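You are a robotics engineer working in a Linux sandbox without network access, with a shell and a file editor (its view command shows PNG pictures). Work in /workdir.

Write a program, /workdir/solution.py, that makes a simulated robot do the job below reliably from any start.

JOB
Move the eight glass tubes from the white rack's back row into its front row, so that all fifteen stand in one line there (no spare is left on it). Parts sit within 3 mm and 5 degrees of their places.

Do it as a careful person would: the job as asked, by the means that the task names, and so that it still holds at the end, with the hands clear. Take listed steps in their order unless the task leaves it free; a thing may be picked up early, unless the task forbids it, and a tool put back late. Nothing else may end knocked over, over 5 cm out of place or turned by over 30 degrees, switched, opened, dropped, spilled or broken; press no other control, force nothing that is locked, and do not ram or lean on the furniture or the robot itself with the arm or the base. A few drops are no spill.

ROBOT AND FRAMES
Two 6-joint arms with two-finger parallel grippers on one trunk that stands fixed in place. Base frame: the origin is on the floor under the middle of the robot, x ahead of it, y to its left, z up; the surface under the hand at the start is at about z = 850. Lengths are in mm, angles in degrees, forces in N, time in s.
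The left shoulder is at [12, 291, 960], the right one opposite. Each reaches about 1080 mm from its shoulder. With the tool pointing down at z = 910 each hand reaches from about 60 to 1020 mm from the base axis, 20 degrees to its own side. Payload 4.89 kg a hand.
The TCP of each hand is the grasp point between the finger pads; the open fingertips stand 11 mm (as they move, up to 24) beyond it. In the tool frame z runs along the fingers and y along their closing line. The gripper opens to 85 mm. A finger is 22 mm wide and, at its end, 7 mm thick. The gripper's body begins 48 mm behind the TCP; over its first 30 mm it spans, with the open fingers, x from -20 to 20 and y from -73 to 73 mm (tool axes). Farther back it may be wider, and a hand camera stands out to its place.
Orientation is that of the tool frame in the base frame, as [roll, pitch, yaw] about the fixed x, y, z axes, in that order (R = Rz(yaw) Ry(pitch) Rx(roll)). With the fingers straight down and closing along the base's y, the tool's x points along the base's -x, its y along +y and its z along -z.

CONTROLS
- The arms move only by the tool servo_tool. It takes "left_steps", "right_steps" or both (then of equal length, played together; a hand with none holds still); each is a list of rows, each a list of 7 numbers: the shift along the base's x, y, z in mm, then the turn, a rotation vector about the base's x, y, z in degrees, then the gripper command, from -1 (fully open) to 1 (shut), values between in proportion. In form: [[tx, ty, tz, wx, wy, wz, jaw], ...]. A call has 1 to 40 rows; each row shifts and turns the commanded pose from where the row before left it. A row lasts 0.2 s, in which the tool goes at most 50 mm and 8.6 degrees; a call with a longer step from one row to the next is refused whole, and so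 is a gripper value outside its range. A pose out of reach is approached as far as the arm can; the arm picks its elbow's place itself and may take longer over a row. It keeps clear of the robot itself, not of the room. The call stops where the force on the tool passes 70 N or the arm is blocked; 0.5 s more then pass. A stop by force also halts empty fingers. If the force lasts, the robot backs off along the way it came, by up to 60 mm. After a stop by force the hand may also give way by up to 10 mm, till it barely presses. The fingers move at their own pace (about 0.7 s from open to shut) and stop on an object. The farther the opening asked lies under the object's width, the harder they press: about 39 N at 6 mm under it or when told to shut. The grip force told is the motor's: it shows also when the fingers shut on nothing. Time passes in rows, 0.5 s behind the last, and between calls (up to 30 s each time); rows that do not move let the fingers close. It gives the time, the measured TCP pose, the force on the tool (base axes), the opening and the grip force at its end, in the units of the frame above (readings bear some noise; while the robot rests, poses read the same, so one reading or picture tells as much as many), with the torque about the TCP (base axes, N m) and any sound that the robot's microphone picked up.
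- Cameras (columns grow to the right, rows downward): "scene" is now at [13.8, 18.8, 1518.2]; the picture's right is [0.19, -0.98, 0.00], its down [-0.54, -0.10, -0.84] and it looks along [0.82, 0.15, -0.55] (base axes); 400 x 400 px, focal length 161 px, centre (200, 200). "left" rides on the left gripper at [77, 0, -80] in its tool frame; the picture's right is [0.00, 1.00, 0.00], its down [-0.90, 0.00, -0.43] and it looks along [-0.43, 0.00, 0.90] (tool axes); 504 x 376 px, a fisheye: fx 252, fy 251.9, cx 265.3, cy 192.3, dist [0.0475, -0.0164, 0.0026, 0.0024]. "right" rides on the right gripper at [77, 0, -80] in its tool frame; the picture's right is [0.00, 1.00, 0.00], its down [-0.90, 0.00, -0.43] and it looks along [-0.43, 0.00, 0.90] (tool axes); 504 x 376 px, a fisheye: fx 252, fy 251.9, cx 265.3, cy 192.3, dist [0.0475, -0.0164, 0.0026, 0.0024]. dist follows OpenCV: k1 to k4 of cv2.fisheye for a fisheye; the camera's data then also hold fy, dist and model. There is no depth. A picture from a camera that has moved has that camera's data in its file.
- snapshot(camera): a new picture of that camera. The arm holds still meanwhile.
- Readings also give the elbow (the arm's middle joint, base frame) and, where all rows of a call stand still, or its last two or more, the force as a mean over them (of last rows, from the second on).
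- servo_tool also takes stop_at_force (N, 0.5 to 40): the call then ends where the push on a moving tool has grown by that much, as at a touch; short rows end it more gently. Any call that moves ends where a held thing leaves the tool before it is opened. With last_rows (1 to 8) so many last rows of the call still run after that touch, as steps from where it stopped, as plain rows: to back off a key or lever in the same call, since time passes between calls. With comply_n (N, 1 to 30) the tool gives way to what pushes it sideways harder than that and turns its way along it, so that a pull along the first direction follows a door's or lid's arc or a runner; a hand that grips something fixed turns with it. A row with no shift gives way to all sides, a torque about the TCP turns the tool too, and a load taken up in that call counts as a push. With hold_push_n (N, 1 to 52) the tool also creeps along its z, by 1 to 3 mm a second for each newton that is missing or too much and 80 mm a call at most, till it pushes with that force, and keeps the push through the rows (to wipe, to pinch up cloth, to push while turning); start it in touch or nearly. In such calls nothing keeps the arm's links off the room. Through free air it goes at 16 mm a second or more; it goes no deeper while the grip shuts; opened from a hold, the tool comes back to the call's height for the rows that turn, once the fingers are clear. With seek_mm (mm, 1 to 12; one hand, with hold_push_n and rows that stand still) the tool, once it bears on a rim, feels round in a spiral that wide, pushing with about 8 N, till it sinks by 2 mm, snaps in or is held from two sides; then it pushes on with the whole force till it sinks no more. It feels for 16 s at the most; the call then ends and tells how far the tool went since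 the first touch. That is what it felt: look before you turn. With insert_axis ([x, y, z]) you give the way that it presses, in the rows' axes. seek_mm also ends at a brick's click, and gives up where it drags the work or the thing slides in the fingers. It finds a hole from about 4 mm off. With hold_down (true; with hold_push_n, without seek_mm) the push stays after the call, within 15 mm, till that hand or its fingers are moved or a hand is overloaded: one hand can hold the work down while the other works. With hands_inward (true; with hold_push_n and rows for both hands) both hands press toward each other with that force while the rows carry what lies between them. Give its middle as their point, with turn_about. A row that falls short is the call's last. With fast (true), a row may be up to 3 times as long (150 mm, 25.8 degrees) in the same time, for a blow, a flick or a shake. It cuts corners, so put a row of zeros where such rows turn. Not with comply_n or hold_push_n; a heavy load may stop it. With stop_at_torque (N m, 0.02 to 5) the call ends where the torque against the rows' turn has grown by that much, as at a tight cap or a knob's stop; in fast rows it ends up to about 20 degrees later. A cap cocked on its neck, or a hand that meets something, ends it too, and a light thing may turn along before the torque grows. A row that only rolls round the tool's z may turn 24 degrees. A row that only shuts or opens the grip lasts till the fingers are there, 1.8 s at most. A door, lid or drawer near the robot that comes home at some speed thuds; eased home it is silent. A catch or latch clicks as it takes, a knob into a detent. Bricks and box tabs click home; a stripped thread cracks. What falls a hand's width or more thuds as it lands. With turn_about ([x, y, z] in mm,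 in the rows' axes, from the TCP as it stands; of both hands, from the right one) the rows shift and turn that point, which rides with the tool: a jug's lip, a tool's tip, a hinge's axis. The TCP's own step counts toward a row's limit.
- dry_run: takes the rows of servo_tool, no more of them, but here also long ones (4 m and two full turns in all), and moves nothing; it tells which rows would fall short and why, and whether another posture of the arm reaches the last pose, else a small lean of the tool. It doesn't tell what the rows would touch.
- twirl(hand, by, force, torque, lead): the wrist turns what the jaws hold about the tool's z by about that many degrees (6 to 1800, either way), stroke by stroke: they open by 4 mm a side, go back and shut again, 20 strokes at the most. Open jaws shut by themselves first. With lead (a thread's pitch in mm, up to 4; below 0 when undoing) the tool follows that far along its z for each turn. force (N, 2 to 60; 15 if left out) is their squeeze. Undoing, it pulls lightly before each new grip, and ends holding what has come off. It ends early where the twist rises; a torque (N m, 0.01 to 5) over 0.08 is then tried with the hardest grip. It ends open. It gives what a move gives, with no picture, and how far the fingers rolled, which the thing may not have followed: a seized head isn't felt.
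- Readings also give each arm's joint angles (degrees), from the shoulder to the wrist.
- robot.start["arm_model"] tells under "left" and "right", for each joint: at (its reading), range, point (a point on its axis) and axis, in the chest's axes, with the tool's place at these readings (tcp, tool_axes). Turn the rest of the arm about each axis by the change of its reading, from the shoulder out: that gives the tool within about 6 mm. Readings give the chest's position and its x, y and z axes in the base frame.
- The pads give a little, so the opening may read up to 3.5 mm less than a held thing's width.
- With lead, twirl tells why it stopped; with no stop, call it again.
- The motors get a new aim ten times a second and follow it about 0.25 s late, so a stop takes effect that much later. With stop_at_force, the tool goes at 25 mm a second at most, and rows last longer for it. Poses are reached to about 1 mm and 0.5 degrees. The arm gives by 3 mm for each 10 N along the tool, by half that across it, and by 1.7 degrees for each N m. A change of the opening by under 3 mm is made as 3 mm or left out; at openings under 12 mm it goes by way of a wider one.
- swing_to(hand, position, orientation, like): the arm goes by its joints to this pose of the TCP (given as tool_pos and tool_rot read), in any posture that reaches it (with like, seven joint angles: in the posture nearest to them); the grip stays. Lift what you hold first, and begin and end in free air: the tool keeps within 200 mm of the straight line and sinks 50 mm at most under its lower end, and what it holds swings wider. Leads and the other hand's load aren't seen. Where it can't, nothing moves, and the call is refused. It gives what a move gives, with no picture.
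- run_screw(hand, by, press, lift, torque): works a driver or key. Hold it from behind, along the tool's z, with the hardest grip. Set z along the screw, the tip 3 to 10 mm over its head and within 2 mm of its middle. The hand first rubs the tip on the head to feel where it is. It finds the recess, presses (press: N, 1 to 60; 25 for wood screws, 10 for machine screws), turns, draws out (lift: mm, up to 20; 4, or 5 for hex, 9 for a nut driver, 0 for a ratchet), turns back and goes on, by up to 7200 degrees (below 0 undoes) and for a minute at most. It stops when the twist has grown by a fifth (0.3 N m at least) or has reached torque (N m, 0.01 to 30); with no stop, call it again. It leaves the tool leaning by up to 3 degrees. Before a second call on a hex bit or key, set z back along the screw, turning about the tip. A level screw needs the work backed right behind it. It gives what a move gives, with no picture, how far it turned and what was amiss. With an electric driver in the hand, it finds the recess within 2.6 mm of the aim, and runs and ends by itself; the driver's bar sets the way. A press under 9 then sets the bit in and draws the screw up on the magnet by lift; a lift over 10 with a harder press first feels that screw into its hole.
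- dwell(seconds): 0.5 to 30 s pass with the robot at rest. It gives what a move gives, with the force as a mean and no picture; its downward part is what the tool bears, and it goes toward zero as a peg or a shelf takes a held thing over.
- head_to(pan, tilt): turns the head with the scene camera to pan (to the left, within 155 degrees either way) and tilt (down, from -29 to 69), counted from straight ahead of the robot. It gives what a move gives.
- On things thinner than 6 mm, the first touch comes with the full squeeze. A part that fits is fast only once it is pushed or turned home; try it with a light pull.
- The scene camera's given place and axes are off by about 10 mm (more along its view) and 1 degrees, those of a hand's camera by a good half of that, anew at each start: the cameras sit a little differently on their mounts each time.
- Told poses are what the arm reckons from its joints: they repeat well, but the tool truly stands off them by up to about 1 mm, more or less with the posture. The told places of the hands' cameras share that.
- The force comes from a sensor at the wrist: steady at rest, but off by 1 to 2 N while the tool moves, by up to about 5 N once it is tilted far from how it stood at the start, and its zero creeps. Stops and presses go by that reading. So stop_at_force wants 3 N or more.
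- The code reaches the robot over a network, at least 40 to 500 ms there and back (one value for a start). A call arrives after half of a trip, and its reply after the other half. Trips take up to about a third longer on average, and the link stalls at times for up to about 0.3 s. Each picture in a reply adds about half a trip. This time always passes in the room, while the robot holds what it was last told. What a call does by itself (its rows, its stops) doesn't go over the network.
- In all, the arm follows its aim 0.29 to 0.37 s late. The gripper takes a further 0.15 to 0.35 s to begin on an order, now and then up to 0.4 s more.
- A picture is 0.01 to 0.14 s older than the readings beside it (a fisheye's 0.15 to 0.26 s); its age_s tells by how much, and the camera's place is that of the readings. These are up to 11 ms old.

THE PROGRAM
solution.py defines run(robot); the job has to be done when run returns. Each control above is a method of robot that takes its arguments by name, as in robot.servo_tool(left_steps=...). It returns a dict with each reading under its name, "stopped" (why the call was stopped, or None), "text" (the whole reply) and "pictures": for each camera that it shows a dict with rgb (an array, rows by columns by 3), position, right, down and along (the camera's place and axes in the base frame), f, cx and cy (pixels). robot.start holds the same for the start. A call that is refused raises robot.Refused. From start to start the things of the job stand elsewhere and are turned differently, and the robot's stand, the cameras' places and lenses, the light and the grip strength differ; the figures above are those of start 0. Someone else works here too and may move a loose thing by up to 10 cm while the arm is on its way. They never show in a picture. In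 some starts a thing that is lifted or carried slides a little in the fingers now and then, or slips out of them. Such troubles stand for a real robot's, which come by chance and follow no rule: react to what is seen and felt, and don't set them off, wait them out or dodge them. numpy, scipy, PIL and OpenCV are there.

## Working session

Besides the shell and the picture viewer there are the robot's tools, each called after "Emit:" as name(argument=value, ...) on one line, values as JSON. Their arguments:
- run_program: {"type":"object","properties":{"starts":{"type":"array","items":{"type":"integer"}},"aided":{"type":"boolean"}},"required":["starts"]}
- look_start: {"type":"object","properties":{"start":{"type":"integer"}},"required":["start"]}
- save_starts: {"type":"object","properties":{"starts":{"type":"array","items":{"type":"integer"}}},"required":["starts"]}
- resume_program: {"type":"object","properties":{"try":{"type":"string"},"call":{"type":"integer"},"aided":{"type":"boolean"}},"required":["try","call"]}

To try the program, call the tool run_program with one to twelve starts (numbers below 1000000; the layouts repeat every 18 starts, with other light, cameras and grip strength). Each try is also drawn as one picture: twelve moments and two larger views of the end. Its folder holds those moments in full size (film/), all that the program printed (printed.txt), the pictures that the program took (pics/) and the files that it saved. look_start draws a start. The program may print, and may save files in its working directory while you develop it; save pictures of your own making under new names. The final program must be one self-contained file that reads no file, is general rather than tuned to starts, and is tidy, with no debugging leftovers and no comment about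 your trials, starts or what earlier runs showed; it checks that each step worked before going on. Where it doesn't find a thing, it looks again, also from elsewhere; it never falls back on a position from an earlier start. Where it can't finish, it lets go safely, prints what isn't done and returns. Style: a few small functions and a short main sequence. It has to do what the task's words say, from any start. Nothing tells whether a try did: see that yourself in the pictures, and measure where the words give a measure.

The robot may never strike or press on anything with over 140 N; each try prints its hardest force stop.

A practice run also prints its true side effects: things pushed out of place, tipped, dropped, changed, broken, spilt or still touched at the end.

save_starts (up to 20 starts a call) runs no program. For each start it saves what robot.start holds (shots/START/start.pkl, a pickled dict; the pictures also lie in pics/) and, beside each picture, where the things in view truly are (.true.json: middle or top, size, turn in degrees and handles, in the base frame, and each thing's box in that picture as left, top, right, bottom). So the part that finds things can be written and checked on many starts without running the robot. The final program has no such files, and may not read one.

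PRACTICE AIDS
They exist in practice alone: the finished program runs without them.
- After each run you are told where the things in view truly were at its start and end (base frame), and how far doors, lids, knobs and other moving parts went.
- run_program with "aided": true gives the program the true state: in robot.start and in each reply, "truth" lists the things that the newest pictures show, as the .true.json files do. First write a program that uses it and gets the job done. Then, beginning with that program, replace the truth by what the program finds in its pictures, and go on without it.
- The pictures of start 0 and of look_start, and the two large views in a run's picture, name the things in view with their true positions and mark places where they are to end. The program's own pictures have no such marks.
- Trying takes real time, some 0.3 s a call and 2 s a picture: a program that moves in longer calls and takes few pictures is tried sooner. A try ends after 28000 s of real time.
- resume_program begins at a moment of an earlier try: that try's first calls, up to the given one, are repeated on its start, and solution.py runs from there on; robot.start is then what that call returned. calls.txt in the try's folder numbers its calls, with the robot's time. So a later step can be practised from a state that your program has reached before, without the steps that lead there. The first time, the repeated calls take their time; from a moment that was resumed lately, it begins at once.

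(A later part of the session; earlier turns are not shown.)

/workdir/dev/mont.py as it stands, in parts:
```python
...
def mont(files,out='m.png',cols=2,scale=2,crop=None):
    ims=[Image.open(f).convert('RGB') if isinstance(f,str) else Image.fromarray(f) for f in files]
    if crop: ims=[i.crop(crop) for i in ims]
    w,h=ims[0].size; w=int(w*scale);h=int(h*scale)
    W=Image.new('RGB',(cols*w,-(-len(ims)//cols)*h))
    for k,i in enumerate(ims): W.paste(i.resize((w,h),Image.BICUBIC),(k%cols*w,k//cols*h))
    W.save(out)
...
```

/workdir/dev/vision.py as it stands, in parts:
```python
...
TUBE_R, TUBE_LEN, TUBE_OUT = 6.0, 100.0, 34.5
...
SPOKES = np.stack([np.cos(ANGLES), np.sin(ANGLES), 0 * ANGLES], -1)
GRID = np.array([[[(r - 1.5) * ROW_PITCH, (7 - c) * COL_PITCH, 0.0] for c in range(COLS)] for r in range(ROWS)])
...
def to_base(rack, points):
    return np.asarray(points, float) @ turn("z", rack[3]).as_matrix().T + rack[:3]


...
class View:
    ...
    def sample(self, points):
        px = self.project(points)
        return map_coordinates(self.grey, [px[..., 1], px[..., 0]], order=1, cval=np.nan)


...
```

```bash
cd /workdir && cat solution.py && cat dev/t1.py && cat dev/t3.py && cat dev/mont.py
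```

```text
import numpy as np, pickle, json
from scipy.spatial.transform import Rotation as Rot

class Arm:
    def __init__(s, robot, side):
        s.robot=robot; s.side=side; s.last=robot.start; s.jaw=-1.0
    @property
    def pos(s): return np.array(s.last[s.side+'_tool_pos'],float)
    @property
    def rot(s): return Rot.from_euler('xyz',s.last[s.side+'_tool_rot'],degrees=True)
    def go(s,pos=None,rot=None,jaw=None,step=40,turn=8,rest=0,**kw):
        if jaw is not None: s.jaw=jaw
        d=np.zeros(3) if pos is None else np.array(pos,float)-s.pos
        w=np.zeros(3) if rot is None else (rot*s.rot.inv()).as_rotvec(degrees=True)
        n=int(max(1,np.ceil(np.linalg.norm(d)/step),np.ceil(np.linalg.norm(w)/turn)))
        rows=[[*map(float,d/n),*map(float,w/n),s.jaw]]*n+[[0,0,0,0,0,0,s.jaw]]*rest
        while rows:
            s.last=s.robot.servo_tool(**{s.side+'_steps':rows[:40]},**kw); rows=rows[40:]
        return s.last
def down(yaw,lean=0):
    return Rot.from_euler('z',yaw,degrees=True)*Rot.from_euler('xyz',[180,0,180],degrees=True)*Rot.from_euler('y',lean,degrees=True)
def tubes(r): return [t for t in r['truth'] if 'glass' in t['name']]
def run(robot):
    T=[t['centre'] for t in tubes(robot.start) if t['centre'][2]>930]
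    R=Arm(robot,'right'); L=Arm(robot,'left')
    log=[]
    def snap(cam,tag):
        r=robot.snapshot(camera=cam); r['tag']=tag; A=L if cam=='left' else R; r['state']={k:v for k,v in A.last.items() if k not in('pictures','truth')}; log.append(r); return r
    R.go([450,-300,1150])
    L.go([650,50,1170],down(0,0),rest=2); r=snap('left','survey')
    T=[t['centre'] for t in tubes(r) if t['centre'][2]>930]
    xb=max(t[0] for t in T); y0=max(t[1] for t in T)+.3
    c=np.array([xb-32.5,y0-106.4,0])
    def look(A,tag,target,dist,rot):
        M=rot.as_matrix(); ax=M@[-0.43,0,0.903]
        A.go(np.array(target)-dist*ax-M@[77,0,-80],rot,rest=2); print(tag,A.pos); snap(A.side,tag)
    c[2]=953
    look(L,'front',c+[0,40,0],210,down(0,-12))
    look(L,'front2',c+[0,60,0],200,down(-30,-20))
    look(L,'side',c+[0,30,0],200,down(-90,-10))
    look(L,'side2',c+[0,20,0],230,down(-90,-30))
    L.jaw=0.4
    L.go(c+[0,100,80],down(-90,-25),rest=2); snap('left','work')
    L.go(c+[0,30,80],down(-90,-25),rest=2); snap('left','work')
    if abs(xb-847)<2 and abs(y0-56)<2:
        for d in [(0,0,0),(.3,0,0),(.3,0,0),(.3,0,0),(-.3,0,0),(-.3,0,0),(-.3,0,0),(0,.3,0),(0,.3,0),(0,.3,0),(0,-.3,0),(0,-.3,0),(0,-.3,0),(0,0,-5),(0,0,5),(-30,0,0),(0,0,0),(30,0,0),(0,0,0),(0,0,0)]:
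            r=robot.servo_tool(left_steps=[[*d,0,0,0,0.4]]); print(d,r['t'],r['left_tool_pos'],r['left_tool_rot'],r['left_wrist_force'])
        L.last=r
    L.go(c+[0,100,120],down(-90,-25),rest=2)
    R.go(c+[-32.5-120,40,90],down(0,-35),rest=2); snap('right','obs')
    R.go(c+[-32.5-120,40,70],down(0,-45),rest=2); snap('right','obs')
    R.go(c+[-32.5-90,40,70],down(0,-25),rest=2); snap('right','obs')
    pickle.dump(log,open('log.pkl','wb'))
import sys,pickle,glob,time; sys.path.insert(0,'dev')
import vision
from vision import *
np.set_printoptions(precision=2,suppress=True,linewidth=200)
def pose(st,s='left'): return np.array(st[s+'_tool_pos'],float),Rotation.from_euler('xyz',st[s+'_tool_rot'],degrees=True)
for f in sorted(glob.glob('runs/006_*/log.pkl')):
    log=pickle.load(open(f,'rb'))
    T=np.array([t['centre'] for t in log[1]['truth'] if 'glass' in t['name'] and t['centre'][2]>930])
    true=np.array([T[0,0]-32.5,round((T[0,1]-6)/50)*50-100,953,0]); 
    cam=Camera(log[0]['pictures']['left'],*pose(log[0]['state']))
    V=[View(cam,l['pictures']['left']['rgb'],*pose(l['state'])) for l in log if 'left' in l['pictures']]
    F=View(cam,np.max([l['pictures']['left']['rgb'] for l in log[:5]],0),np.zeros(3),Rotation.identity())
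    s,r=search_rack(V[0],true,30,(0,),(-8,0,8))
    S=[]
    for k,v in enumerate(V[1:]):
        s1,r1=search_rack(v,r,40 if k==0 else 7,(-2,0,2) if k==0 else (0,),np.arange(-16,17,4) if k==0 else (-3,0,3))
        if k==0: r=r1
        S.append((v,hole_edges(v,r1,2.2)))
        r=fit_rack(S,r,range(11)); S=[(u,hole_edges(u,r)) for u,_ in S]; r=fit_rack(S,r,range(11))
    print(f,r-true,cam.error)
    e=finger_edges(F,5); d=((F.project(e[0]+0.1*e[4])-F.project(e[0]))*e[2]).sum(1)*10; o=((e[1]-F.project(e[0]))*e[2]).sum(1)/d
    if len(o)==56: print('    finger offs',[round(np.median(x),2) for x in np.split(o,[12,20,28,40,48])])
    for w in (5,2):
        r=fit_rack(S,r,range(11),(F,finger_edges(F,w))); S=[(u,hole_edges(u,r)) for u,_ in S]
    print('       with fingers    ',r-true,cam.error)
    e=finger_edges(F,5); d=((F.project(e[0]+0.1*e[4])-F.project(e[0]))*e[2]).sum(1)*10; o=((e[1]-F.project(e[0]))*e[2]).sum(1)/d
    if len(o)==56: print('    finger offs',[round(np.median(x),2) for x in np.split(o,[12,20,28,40,48])])
    print('   single',*[(fit_rack([(v,hole_edges(v,r,2))],r,[0,1,3])-true)[[0,1,3]] for v in V[1:]])
import sys,pickle,glob,time; sys.path.insert(0,'dev')
import vision
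from vision import *; from mont import mont
np.set_printoptions(precision=2,suppress=True,linewidth=200)
def pose(st,s='left'): return np.array(st[s+'_tool_pos'],float),Rotation.from_euler('xyz',st[s+'_tool_rot'],degrees=True)
D=[]
for f in sorted(glob.glob('runs/006_*/log.pkl')):
    log=pickle.load(open(f,'rb'))
    T=np.array([t['centre'] for t in log[1]['truth'] if 'glass' in t['name'] and t['centre'][2]>930])
    true=np.array([T[0,0]-32.5,round((T[0,1]-6)/50)*50-100,953,0]); 
    cam=Camera(log[0]['pictures']['left'],*pose(log[0]['state']))
    V=[View(cam,l['pictures']['left']['rgb'],*pose(l['state'])) for l in log if 'left' in l['pictures']]
    s,r=search_rack(V[0],true,30,(0,),(-8,0,8))
    S=[]
    for k,v in enumerate(V[1:]):
        s1,r1=search_rack(v,r,40 if k==0 else 7,(-2,0,2) if k==0 else (0,),np.arange(-16,17,4) if k==0 else (-3,0,3))
        if k==0: r=r1
        S.append((v,hole_edges(v,r1,2.2)))
        r=fit_rack(S,r,range(11)); S=[(u,hole_edges(u,r)) for u,_ in S]; r=fit_rack(S,r,range(11))
    D.append((V,r,log))
pickle.dump(D,open('dev/D.pkl','wb'))
def rect(v,r,z,res=0.33):
    x,y=np.meshgrid(np.arange(50,-50,-res),np.arange(125,-125,-res),indexing='ij')
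    return np.uint8(np.nan_to_num(v.sample(to_base(r,np.stack([x,y,0*x+z],-1)))))
mont([rect(v,D[k][1],34.5) for k in (2,5) for v in D[k][0][1:6]],cols=2,scale=1)
import sys
from PIL import Image
def mont(files,out='m.png',cols=2,scale=2,crop=None):
    ims=[Image.open(f).convert('RGB') if isinstance(f,str) else Image.fromarray(f) for f in files]
    if crop: ims=[i.crop(crop) for i in ims]
    w,h=ims[0].size; w=int(w*scale);h=int(h*scale)
    W=Image.new('RGB',(cols*w,-(-len(ims)//cols)*h))
    for k,i in enumerate(ims): W.paste(i.resize((w,h),Image.BICUBIC),(k%cols*w,k//cols*h))
    W.save(out)
if __name__=='__main__':
    mont(sys.argv[4:],sys.argv[1],int(sys.argv[2]),float(sys.argv[3]))
```

```bash
cd /workdir && cat > dev/t4.py <<'E'
import sys,pickle; sys.path.insert(0,'dev')
from mont import mont
log=pickle.load(open('runs/006_start12/log.pkl','rb'))
mont([list(l['pictures'].values())[0]['rgb'] for l in log[:9]],cols=3,scale=1.2)
print(log[0].keys()); print({k:v for k,v in log[0]['pictures']['left'].items() if k!='rgb'}); print(log[0]['state'])
E
python3 dev/t4.py; python3 dev/t3.py; cp m.png m2.png; python3 dev/t4.py >/dev/null
```

```text
dict_keys(['stopped', 'text', 'taken', 'truth', 'pictures', 'tag', 'state'])
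{'position': array([ 572.5,   50.1, 1248.9]), 'right': array([-3.e-04,  1.e+00, -6.e-04]), 'down': array([9.029e-01, 4.000e-04, 4.298e-01]), 'along': array([ 4.298e-01, -4.000e-04, -9.029e-01]), 'f': 252.0, 'cx': 265.3, 'cy': 192.3, 'fy': 251.9, 'dist': array([ 0.0475, -0.0164,  0.0026,  0.0024]), 'model': 'fisheye', 'age_s': 0.207}
{'stopped': None, 'text': "t: 3.4\nleft_tool_pos: [649.9, 49.5, 1169.5]\nleft_tool_rot: [180.0, 0.0, -180.0]\nleft_wrist_force: [0.5, 0.4, -0.5]\nleft_mean force: [0.49, -0.11, 0.03]\nleft_torque: [-0.06, 0.06, 0.01]\nleft_gripper_width: 85.0\nleft_finger_force: 0.2\nleft_joint angles: [21.0, 27.9, 0.0, 51.0, 78.8, 90.0, 21.0]\nleft_elbow: [243.2, 341.8, 1335.9]\nright_tool_pos: [450.5, -300.2, 1150.3]\nright_tool_rot: [180.0, 0.0, -180.0]\nright_wrist_force: [0.1, 0.2, -0.1]\nright_mean force: [0.11, 0.24, 0.08]\nright_torque: [-0.01, 0.02, 0.01]\nright_gripper_width: 85.0\nright_finger_force: 0.0\nright_joint angles: [-2.1, -14.4, 0.0, 101.4, 87.0, 90.0, -2.0]\nright_elbow: [-45.1, -409.0, 1371.9]\nleft joints allow a turn about the tool's z of: [190.0, -150.0]\nchest position: [0.1, -0.0, 959.9]\nchest axes: [[1.0, -0.0001, 0.0], [0.0001, 1.0, 0.0001], [0.0, -0.0001, 1.0]]\nhead pan, tilt: [16.1, 37.8]", 't': 3.4, 'left_tool_pos': [649.9, 49.5, 1169.5], 'left_tool_rot': [180.0, 0.0, -180.0], 'left_wrist_force': [0.5, 0.4, -0.5], 'left_mean force': [0.49, -0.11, 0.03], 'left_torque': [-0.06, 0.06, 0.01], 'left_gripper_width': 85.0, 'left_finger_force': 0.2, 'left_joint angles': [21.0, 27.9, 0.0, 51.0, 78.8, 90.0, 21.0], 'left_elbow': [243.2, 341.8, 1335.9], 'right_tool_pos': [450.5, -300.2, 1150.3], 'right_tool_rot': [180.0, 0.0, -180.0], 'right_wrist_force': [0.1, 0.2, -0.1], 'right_mean force': [0.11, 0.24, 0.08], 'right_torque': [-0.01,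 0.02, 0.01], 'right_gripper_width': 85.0, 'right_finger_force': 0.0, 'right_joint angles': [-2.1, -14.4, 0.0, 101.4, 87.0, 90.0, -2.0], 'right_elbow': [-45.1, -409.0, 1371.9], "left joints allow a turn about the tool's z of": [190.0, -150.0], 'chest position': [0.1, -0.0, 959.9], 'chest axes': [[1.0, -0.0001, 0.0], [0.0001, 1.0, 0.0001], [0.0, -0.0001, 1.0]], 'head pan, tilt': [16.1, 37.8]}
```

View /workdir/m.png

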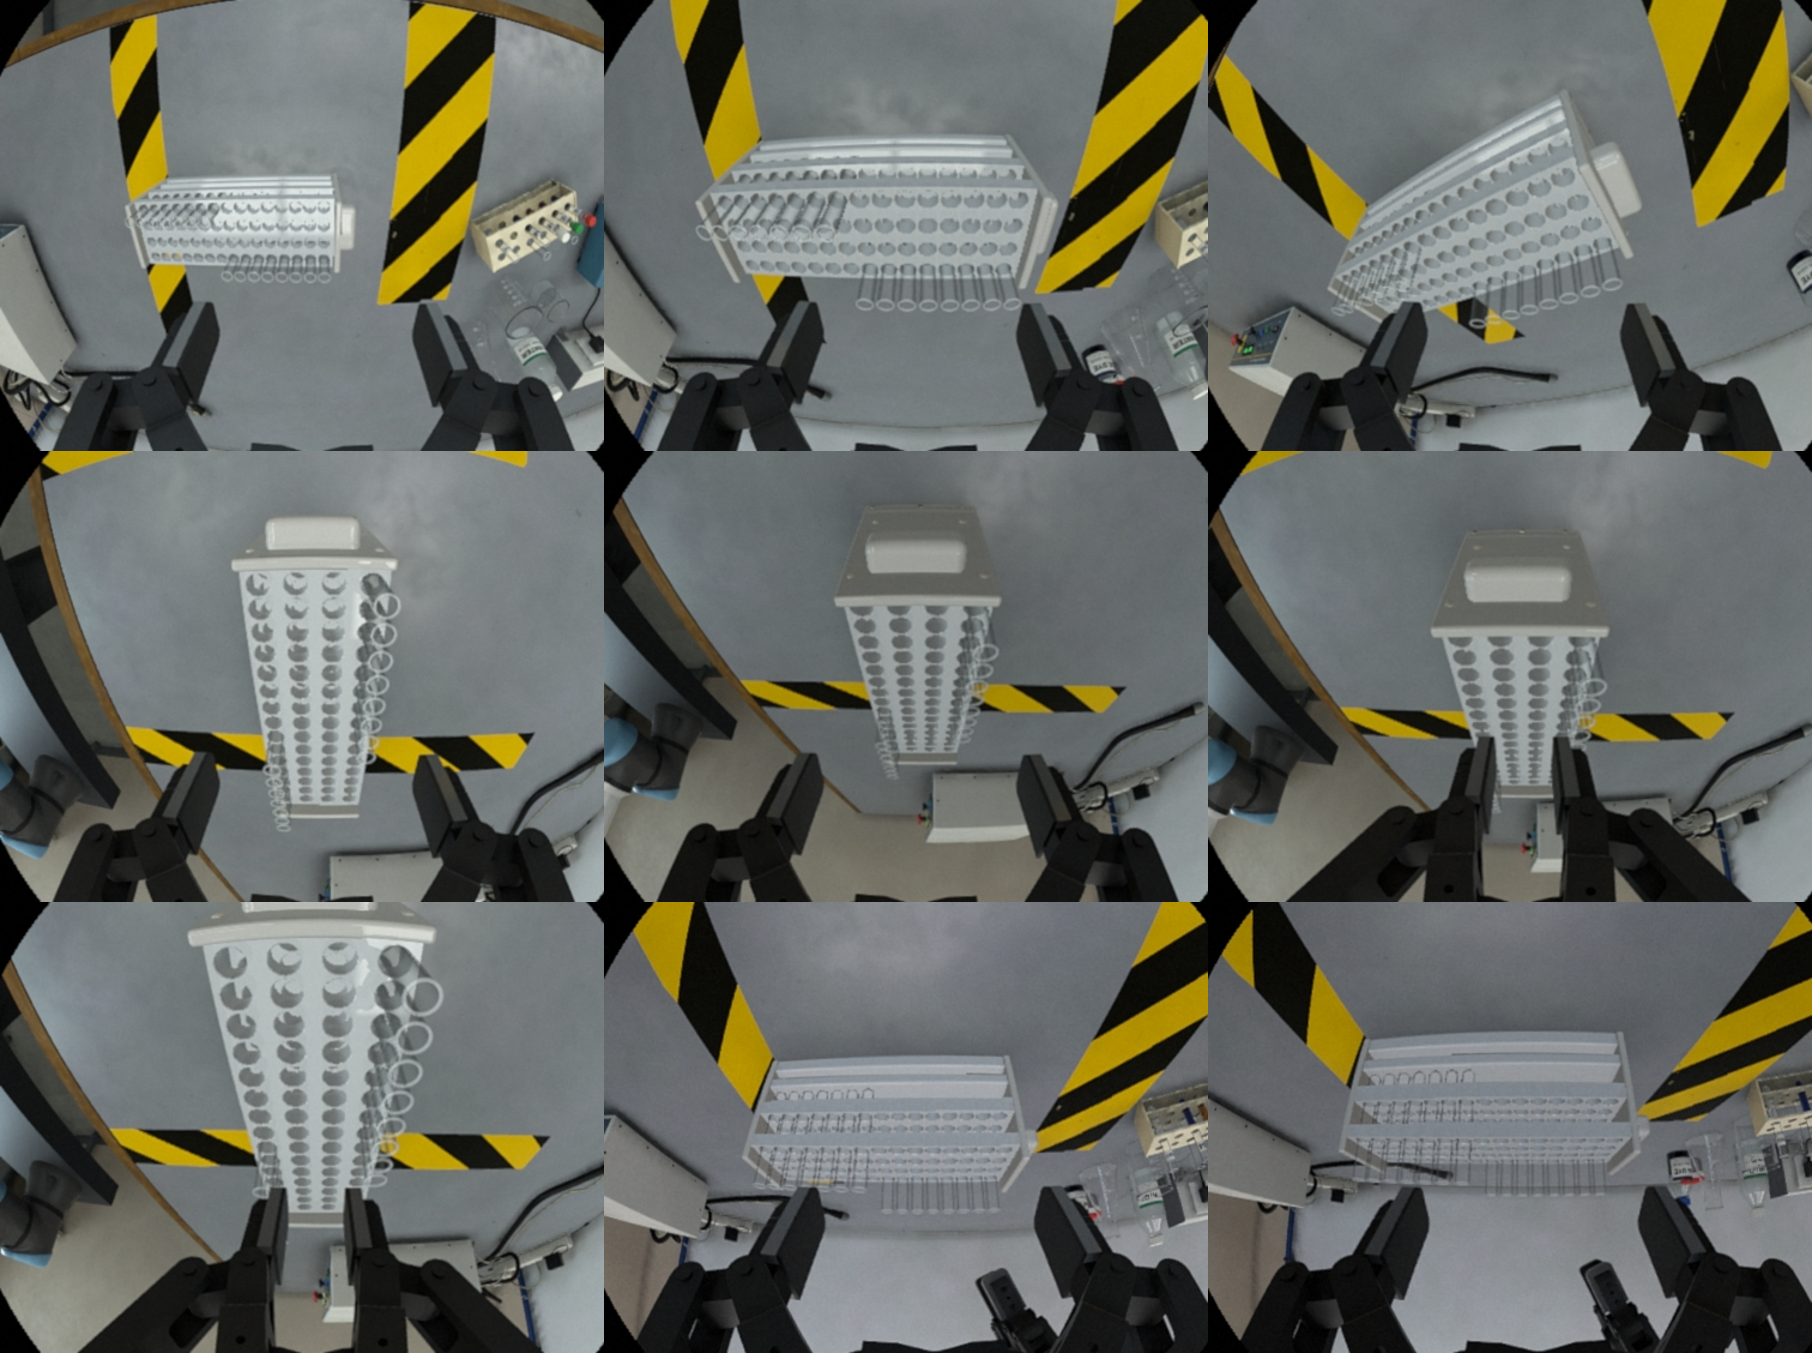

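View /workdir/m2.png

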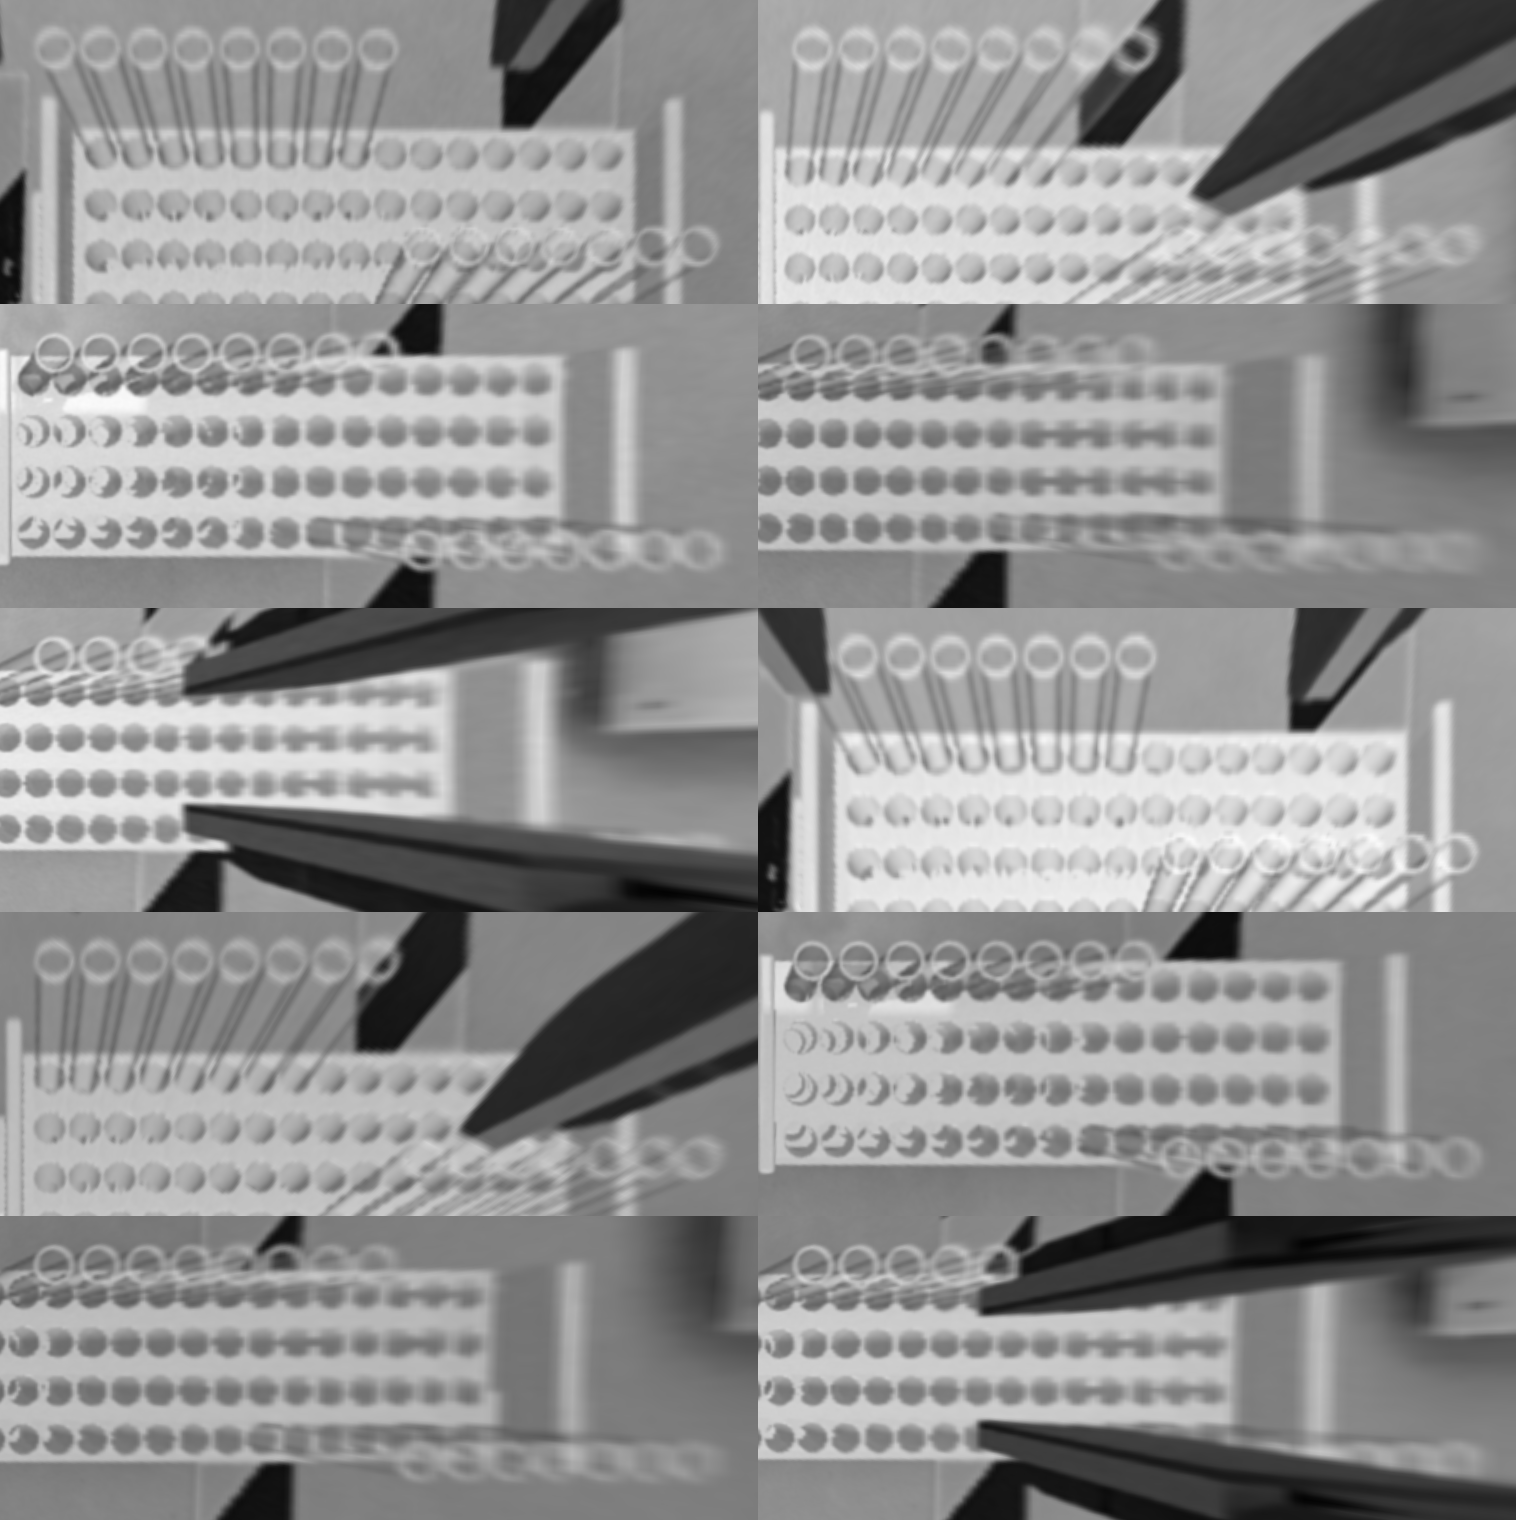

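```bash
cd /workdir && cat > dev/t5.py <<'E'
import sys,pickle,glob,time; sys.path.insert(0,'dev')
from vision import *
np.set_printoptions(precision=2,suppress=True,linewidth=220)
D=pickle.load(open('dev/D.pkl','rb'))
def rim_scores(view, rack, height=TUBE_OUT):
    steps=np.arange(-2,2.1,0.5)
    shifts=np.array([[x,y,height] for x in steps for y in steps])
    centres=(GRID[:,:,None]+shifts)[...,None,:]
    inner,rim,outer=(np.log(view.sample(to_base(rack,centres+r*SPOKES))+10) for r in (3.9,5.6,7.3))
    ridge=np.clip(np.nan_to_num(np.minimum(rim-inner,rim-outer))/0.05,-1,1).mean(-1)
    return ridge.max(-1), shifts[ridge.argmax(-1)]
for V,r,log in D[:6]:
    for k in (1,3):
        s,o=rim_scores(V[k],r); print(k); print(s[::-1])
E
python3 dev/t5.py
```

```text
1
[[ 1.    1.    1.    1.    1.    1.    1.    1.   -0.04 -0.01 -0.07 -0.43 -0.08 -0.   -0.01]
 [-0.17 -0.17 -0.23 -0.1  -0.04 -0.1  -0.23 -0.17 -0.07  0.08 -0.3  -0.12  0.   -0.05 -0.1 ]
 [-0.22 -0.17 -0.24 -0.22 -0.14 -0.26 -0.35 -0.09 -0.13 -0.24 -0.19 -0.19 -0.24 -0.21 -0.12]
 [-0.16 -0.11 -0.2  -0.26 -0.13 -0.29 -0.19 -0.09  0.36  0.4   0.49  0.24  0.3   0.23  0.58]]
3
[[ 0.99  0.81  0.96  0.96  0.98  0.82  0.66  0.44 -0.46 -0.37 -0.43 -0.12 -0.13 -0.23 -0.03]
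 [-0.01 -0.27  0.01 -0.01 -0.23 -0.07 -0.49 -0.44 -0.1  -0.27 -0.5  -0.34 -0.05 -0.24 -0.01]
 [-0.29 -0.1  -0.03 -0.41 -0.11 -0.12 -0.35 -0.5  -0.19 -0.22 -0.48 -0.17 -0.04 -0.29 -0.  ]
 [-0.03 -0.25 -0.17 -0.02 -0.07 -0.3  -0.36 -0.02  0.76  0.76  0.58  0.56  0.25  0.32  0.59]]
1
[[ 0.98  1.    1.    1.    1.    1.    1.    0.99  0.   -0.03 -0.27 -0.11 -0.18 -0.03 -0.03]
 [-0.08 -0.15 -0.24 -0.14 -0.06 -0.11 -0.24 -0.16 -0.14 -0.06 -0.29 -0.35 -0.1  -0.04 -0.1 ]
 [-0.29 -0.21 -0.4  -0.32 -0.26 -0.27 -0.42 -0.21 -0.2  -0.19 -0.41 -0.19 -0.28 -0.26 -0.26]
 [-0.2  -0.19 -0.16 -0.16 -0.1  -0.14 -0.18 -0.16  0.23  0.3   0.2   0.04 -0.    0.08  0.5 ]]
3
[[ 0.74  0.87  1.    0.98  0.84  0.84  0.27  0.22 -0.51 -0.39 -0.39 -0.11 -0.09 -0.18 -0.04]
 [-0.5  -0.08 -0.22 -0.48  0.   -0.27 -0.52 -0.23 -0.16 -0.43 -0.54 -0.06 -0.1  -0.17 -0.01]
 [-0.06 -0.02 -0.32 -0.32 -0.11 -0.28 -0.46 -0.31 -0.2  -0.48 -0.5  -0.1  -0.09 -0.21 -0.02]
 [-0.25 -0.23 -0.19 -0.21 -0.34 -0.35 -0.28 -0.26  0.66  0.65  0.52  0.54  0.39  0.29  0.52]]
1
[[ 0.97  0.99  1.    0.99  1.    1.    1.    1.   -0.05  0.02 -0.29 -0.24 -0.14 -0.   -0.01]
 [-0.26 -0.15 -0.21 -0.09 -0.03 -0.08 -0.12 -0.13 -0.09  0.11 -0.21 -0.11  0.08 -0.06 -0.09]
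 [-0.24 -0.2  -0.11 -0.11 -0.1  -0.19 -0.22 -0.09 -0.13 -0.18 -0.09 -0.21 -0.22 -0.17 -0.08]
 [-0.15 -0.21 -0.35 -0.19  0.01 -0.07 -0.09 -0.27  0.5   0.59  0.55  0.28  0.26  0.33  0.72]]
3
[[ 0.84  0.65  0.9   0.98  0.9   0.89  0.59  0.43 -0.48 -0.28 -0.25  0.01 -0.1  -0.18 -0.02]
 [-0.14 -0.12 -0.14 -0.33 -0.23 -0.11 -0.41 -0.46 -0.13 -0.26 -0.47 -0.14 -0.12 -0.17  0.  ]
 [-0.08 -0.03 -0.03 -0.32 -0.35 -0.08 -0.45 -0.47 -0.16 -0.24 -0.53 -0.19 -0.12 -0.24  0.03]
 [-0.12 -0.13 -0.2  -0.25 -0.29 -0.26 -0.4  -0.07  0.76  0.7   0.53  0.56  0.53  0.41  0.6 ]]
1
[[ 0.68  0.68  0.65  0.65  0.67  0.67  0.69  0.64 -0.04 -0.15 -0.24 -0.32 -0.24 -0.02 -0.01]
 [-0.25 -0.19 -0.15 -0.14 -0.08 -0.1  -0.17  0.02 -0.11  0.01 -0.12 -0.26 -0.04 -0.05 -0.05]
 [-0.24 -0.24 -0.45 -0.27 -0.13 -0.21 -0.46 -0.2  -0.13 -0.22 -0.43 -0.32 -0.3  -0.32 -0.2 ]
 [-0.24 -0.16 -0.38 -0.31 -0.24 -0.26 -0.31 -0.26  0.24  0.16  0.23  0.04  0.06 -0.07  0.44]]
3
[[ 0.59  0.61  0.97  0.9   0.9   0.8   0.5   0.   -0.48 -0.37 -0.41 -0.45 -0.11 -0.08 -0.02]
 [-0.23 -0.31 -0.11 -0.23 -0.45 -0.11 -0.37 -0.52 -0.32 -0.16 -0.41 -0.59 -0.09 -0.19 -0.  ]
 [-0.22 -0.06 -0.19 -0.44 -0.31 -0.09 -0.32 -0.4  -0.22 -0.1  -0.43 -0.51 -0.09 -0.18 -0.02]
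 [-0.18 -0.19 -0.25 -0.24 -0.28 -0.37 -0.39 -0.2   0.58  0.54  0.45  0.16  0.24  0.13  0.25]]
1
[[ 0.75  0.99  0.99  0.99  0.98  0.99  0.99  1.   -0.02 -0.02 -0.5  -0.25 -0.21 -0.03 -0.02]
 [-0.16 -0.17 -0.13 -0.07 -0.05 -0.11 -0.16 -0.1  -0.08 -0.09 -0.18 -0.32 -0.07 -0.04 -0.03]
 [-0.29 -0.29 -0.32 -0.31 -0.26 -0.29 -0.42 -0.26 -0.21 -0.22 -0.34 -0.22 -0.21 -0.31 -0.24]
 [-0.18 -0.12 -0.34 -0.18 -0.14 -0.12 -0.28 -0.16  0.39  0.21  0.27  0.27 -0.03  0.1   0.59]]
3
[[ 0.68  0.91  1.    1.    0.9   0.89  0.38  0.28 -0.55 -0.33 -0.26 -0.1  -0.1  -0.16  0.  ]
 [-0.22 -0.16 -0.3  -0.35 -0.04 -0.15 -0.46 -0.25 -0.16 -0.29 -0.47 -0.15 -0.03 -0.22 -0.02]
 [ 0.01 -0.02 -0.37 -0.47 -0.05 -0.18 -0.47 -0.39 -0.19 -0.47 -0.42 -0.08 -0.08 -0.18 -0.03]
 [-0.17 -0.19 -0.29 -0.31 -0.31 -0.29 -0.24 -0.27  0.75  0.71  0.45  0.36  0.54  0.32  0.55]]
1
[[-0.4   1.    1.    1.    1.    1.    1.    1.   -0.02 -0.04 -0.09 -0.24 -0.21 -0.1   0.  ]
 [-0.31 -0.12 -0.23 -0.23 -0.04 -0.12 -0.11 -0.05 -0.07 -0.11 -0.14 -0.2  -0.07 -0.32  0.04]
 [-0.46 -0.19 -0.2  -0.08 -0.02 -0.15 -0.18 -0.16 -0.15 -0.14 -0.17 -0.12 -0.14 -0.21 -0.1 ]
 [-0.41 -0.1  -0.18 -0.11 -0.11 -0.1  -0.06 -0.01  0.38  0.44  0.52  0.49  0.28  0.43  0.63]]
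3
[[ 0.85  0.96  0.81  0.87  1.    0.98  0.92  0.7  -0.51 -0.5  -0.23 -0.3  -0.24  0.04 -0.02]
 [-0.2   0.04 -0.28 -0.13 -0.34 -0.38 -0.04 -0.14 -0.47 -0.35 -0.23 -0.36 -0.35 -0.1  -0.  ]
 [-0.01 -0.19 -0.09 -0.01 -0.43 -0.48 -0.1  -0.22 -0.48 -0.36 -0.2  -0.29 -0.36 -0.1  -0.01]
 [-0.24 -0.12 -0.13 -0.27 -0.23 -0.19 -0.29 -0.23  0.9   0.75  0.76  0.51  0.47  0.75  0.63]]
```

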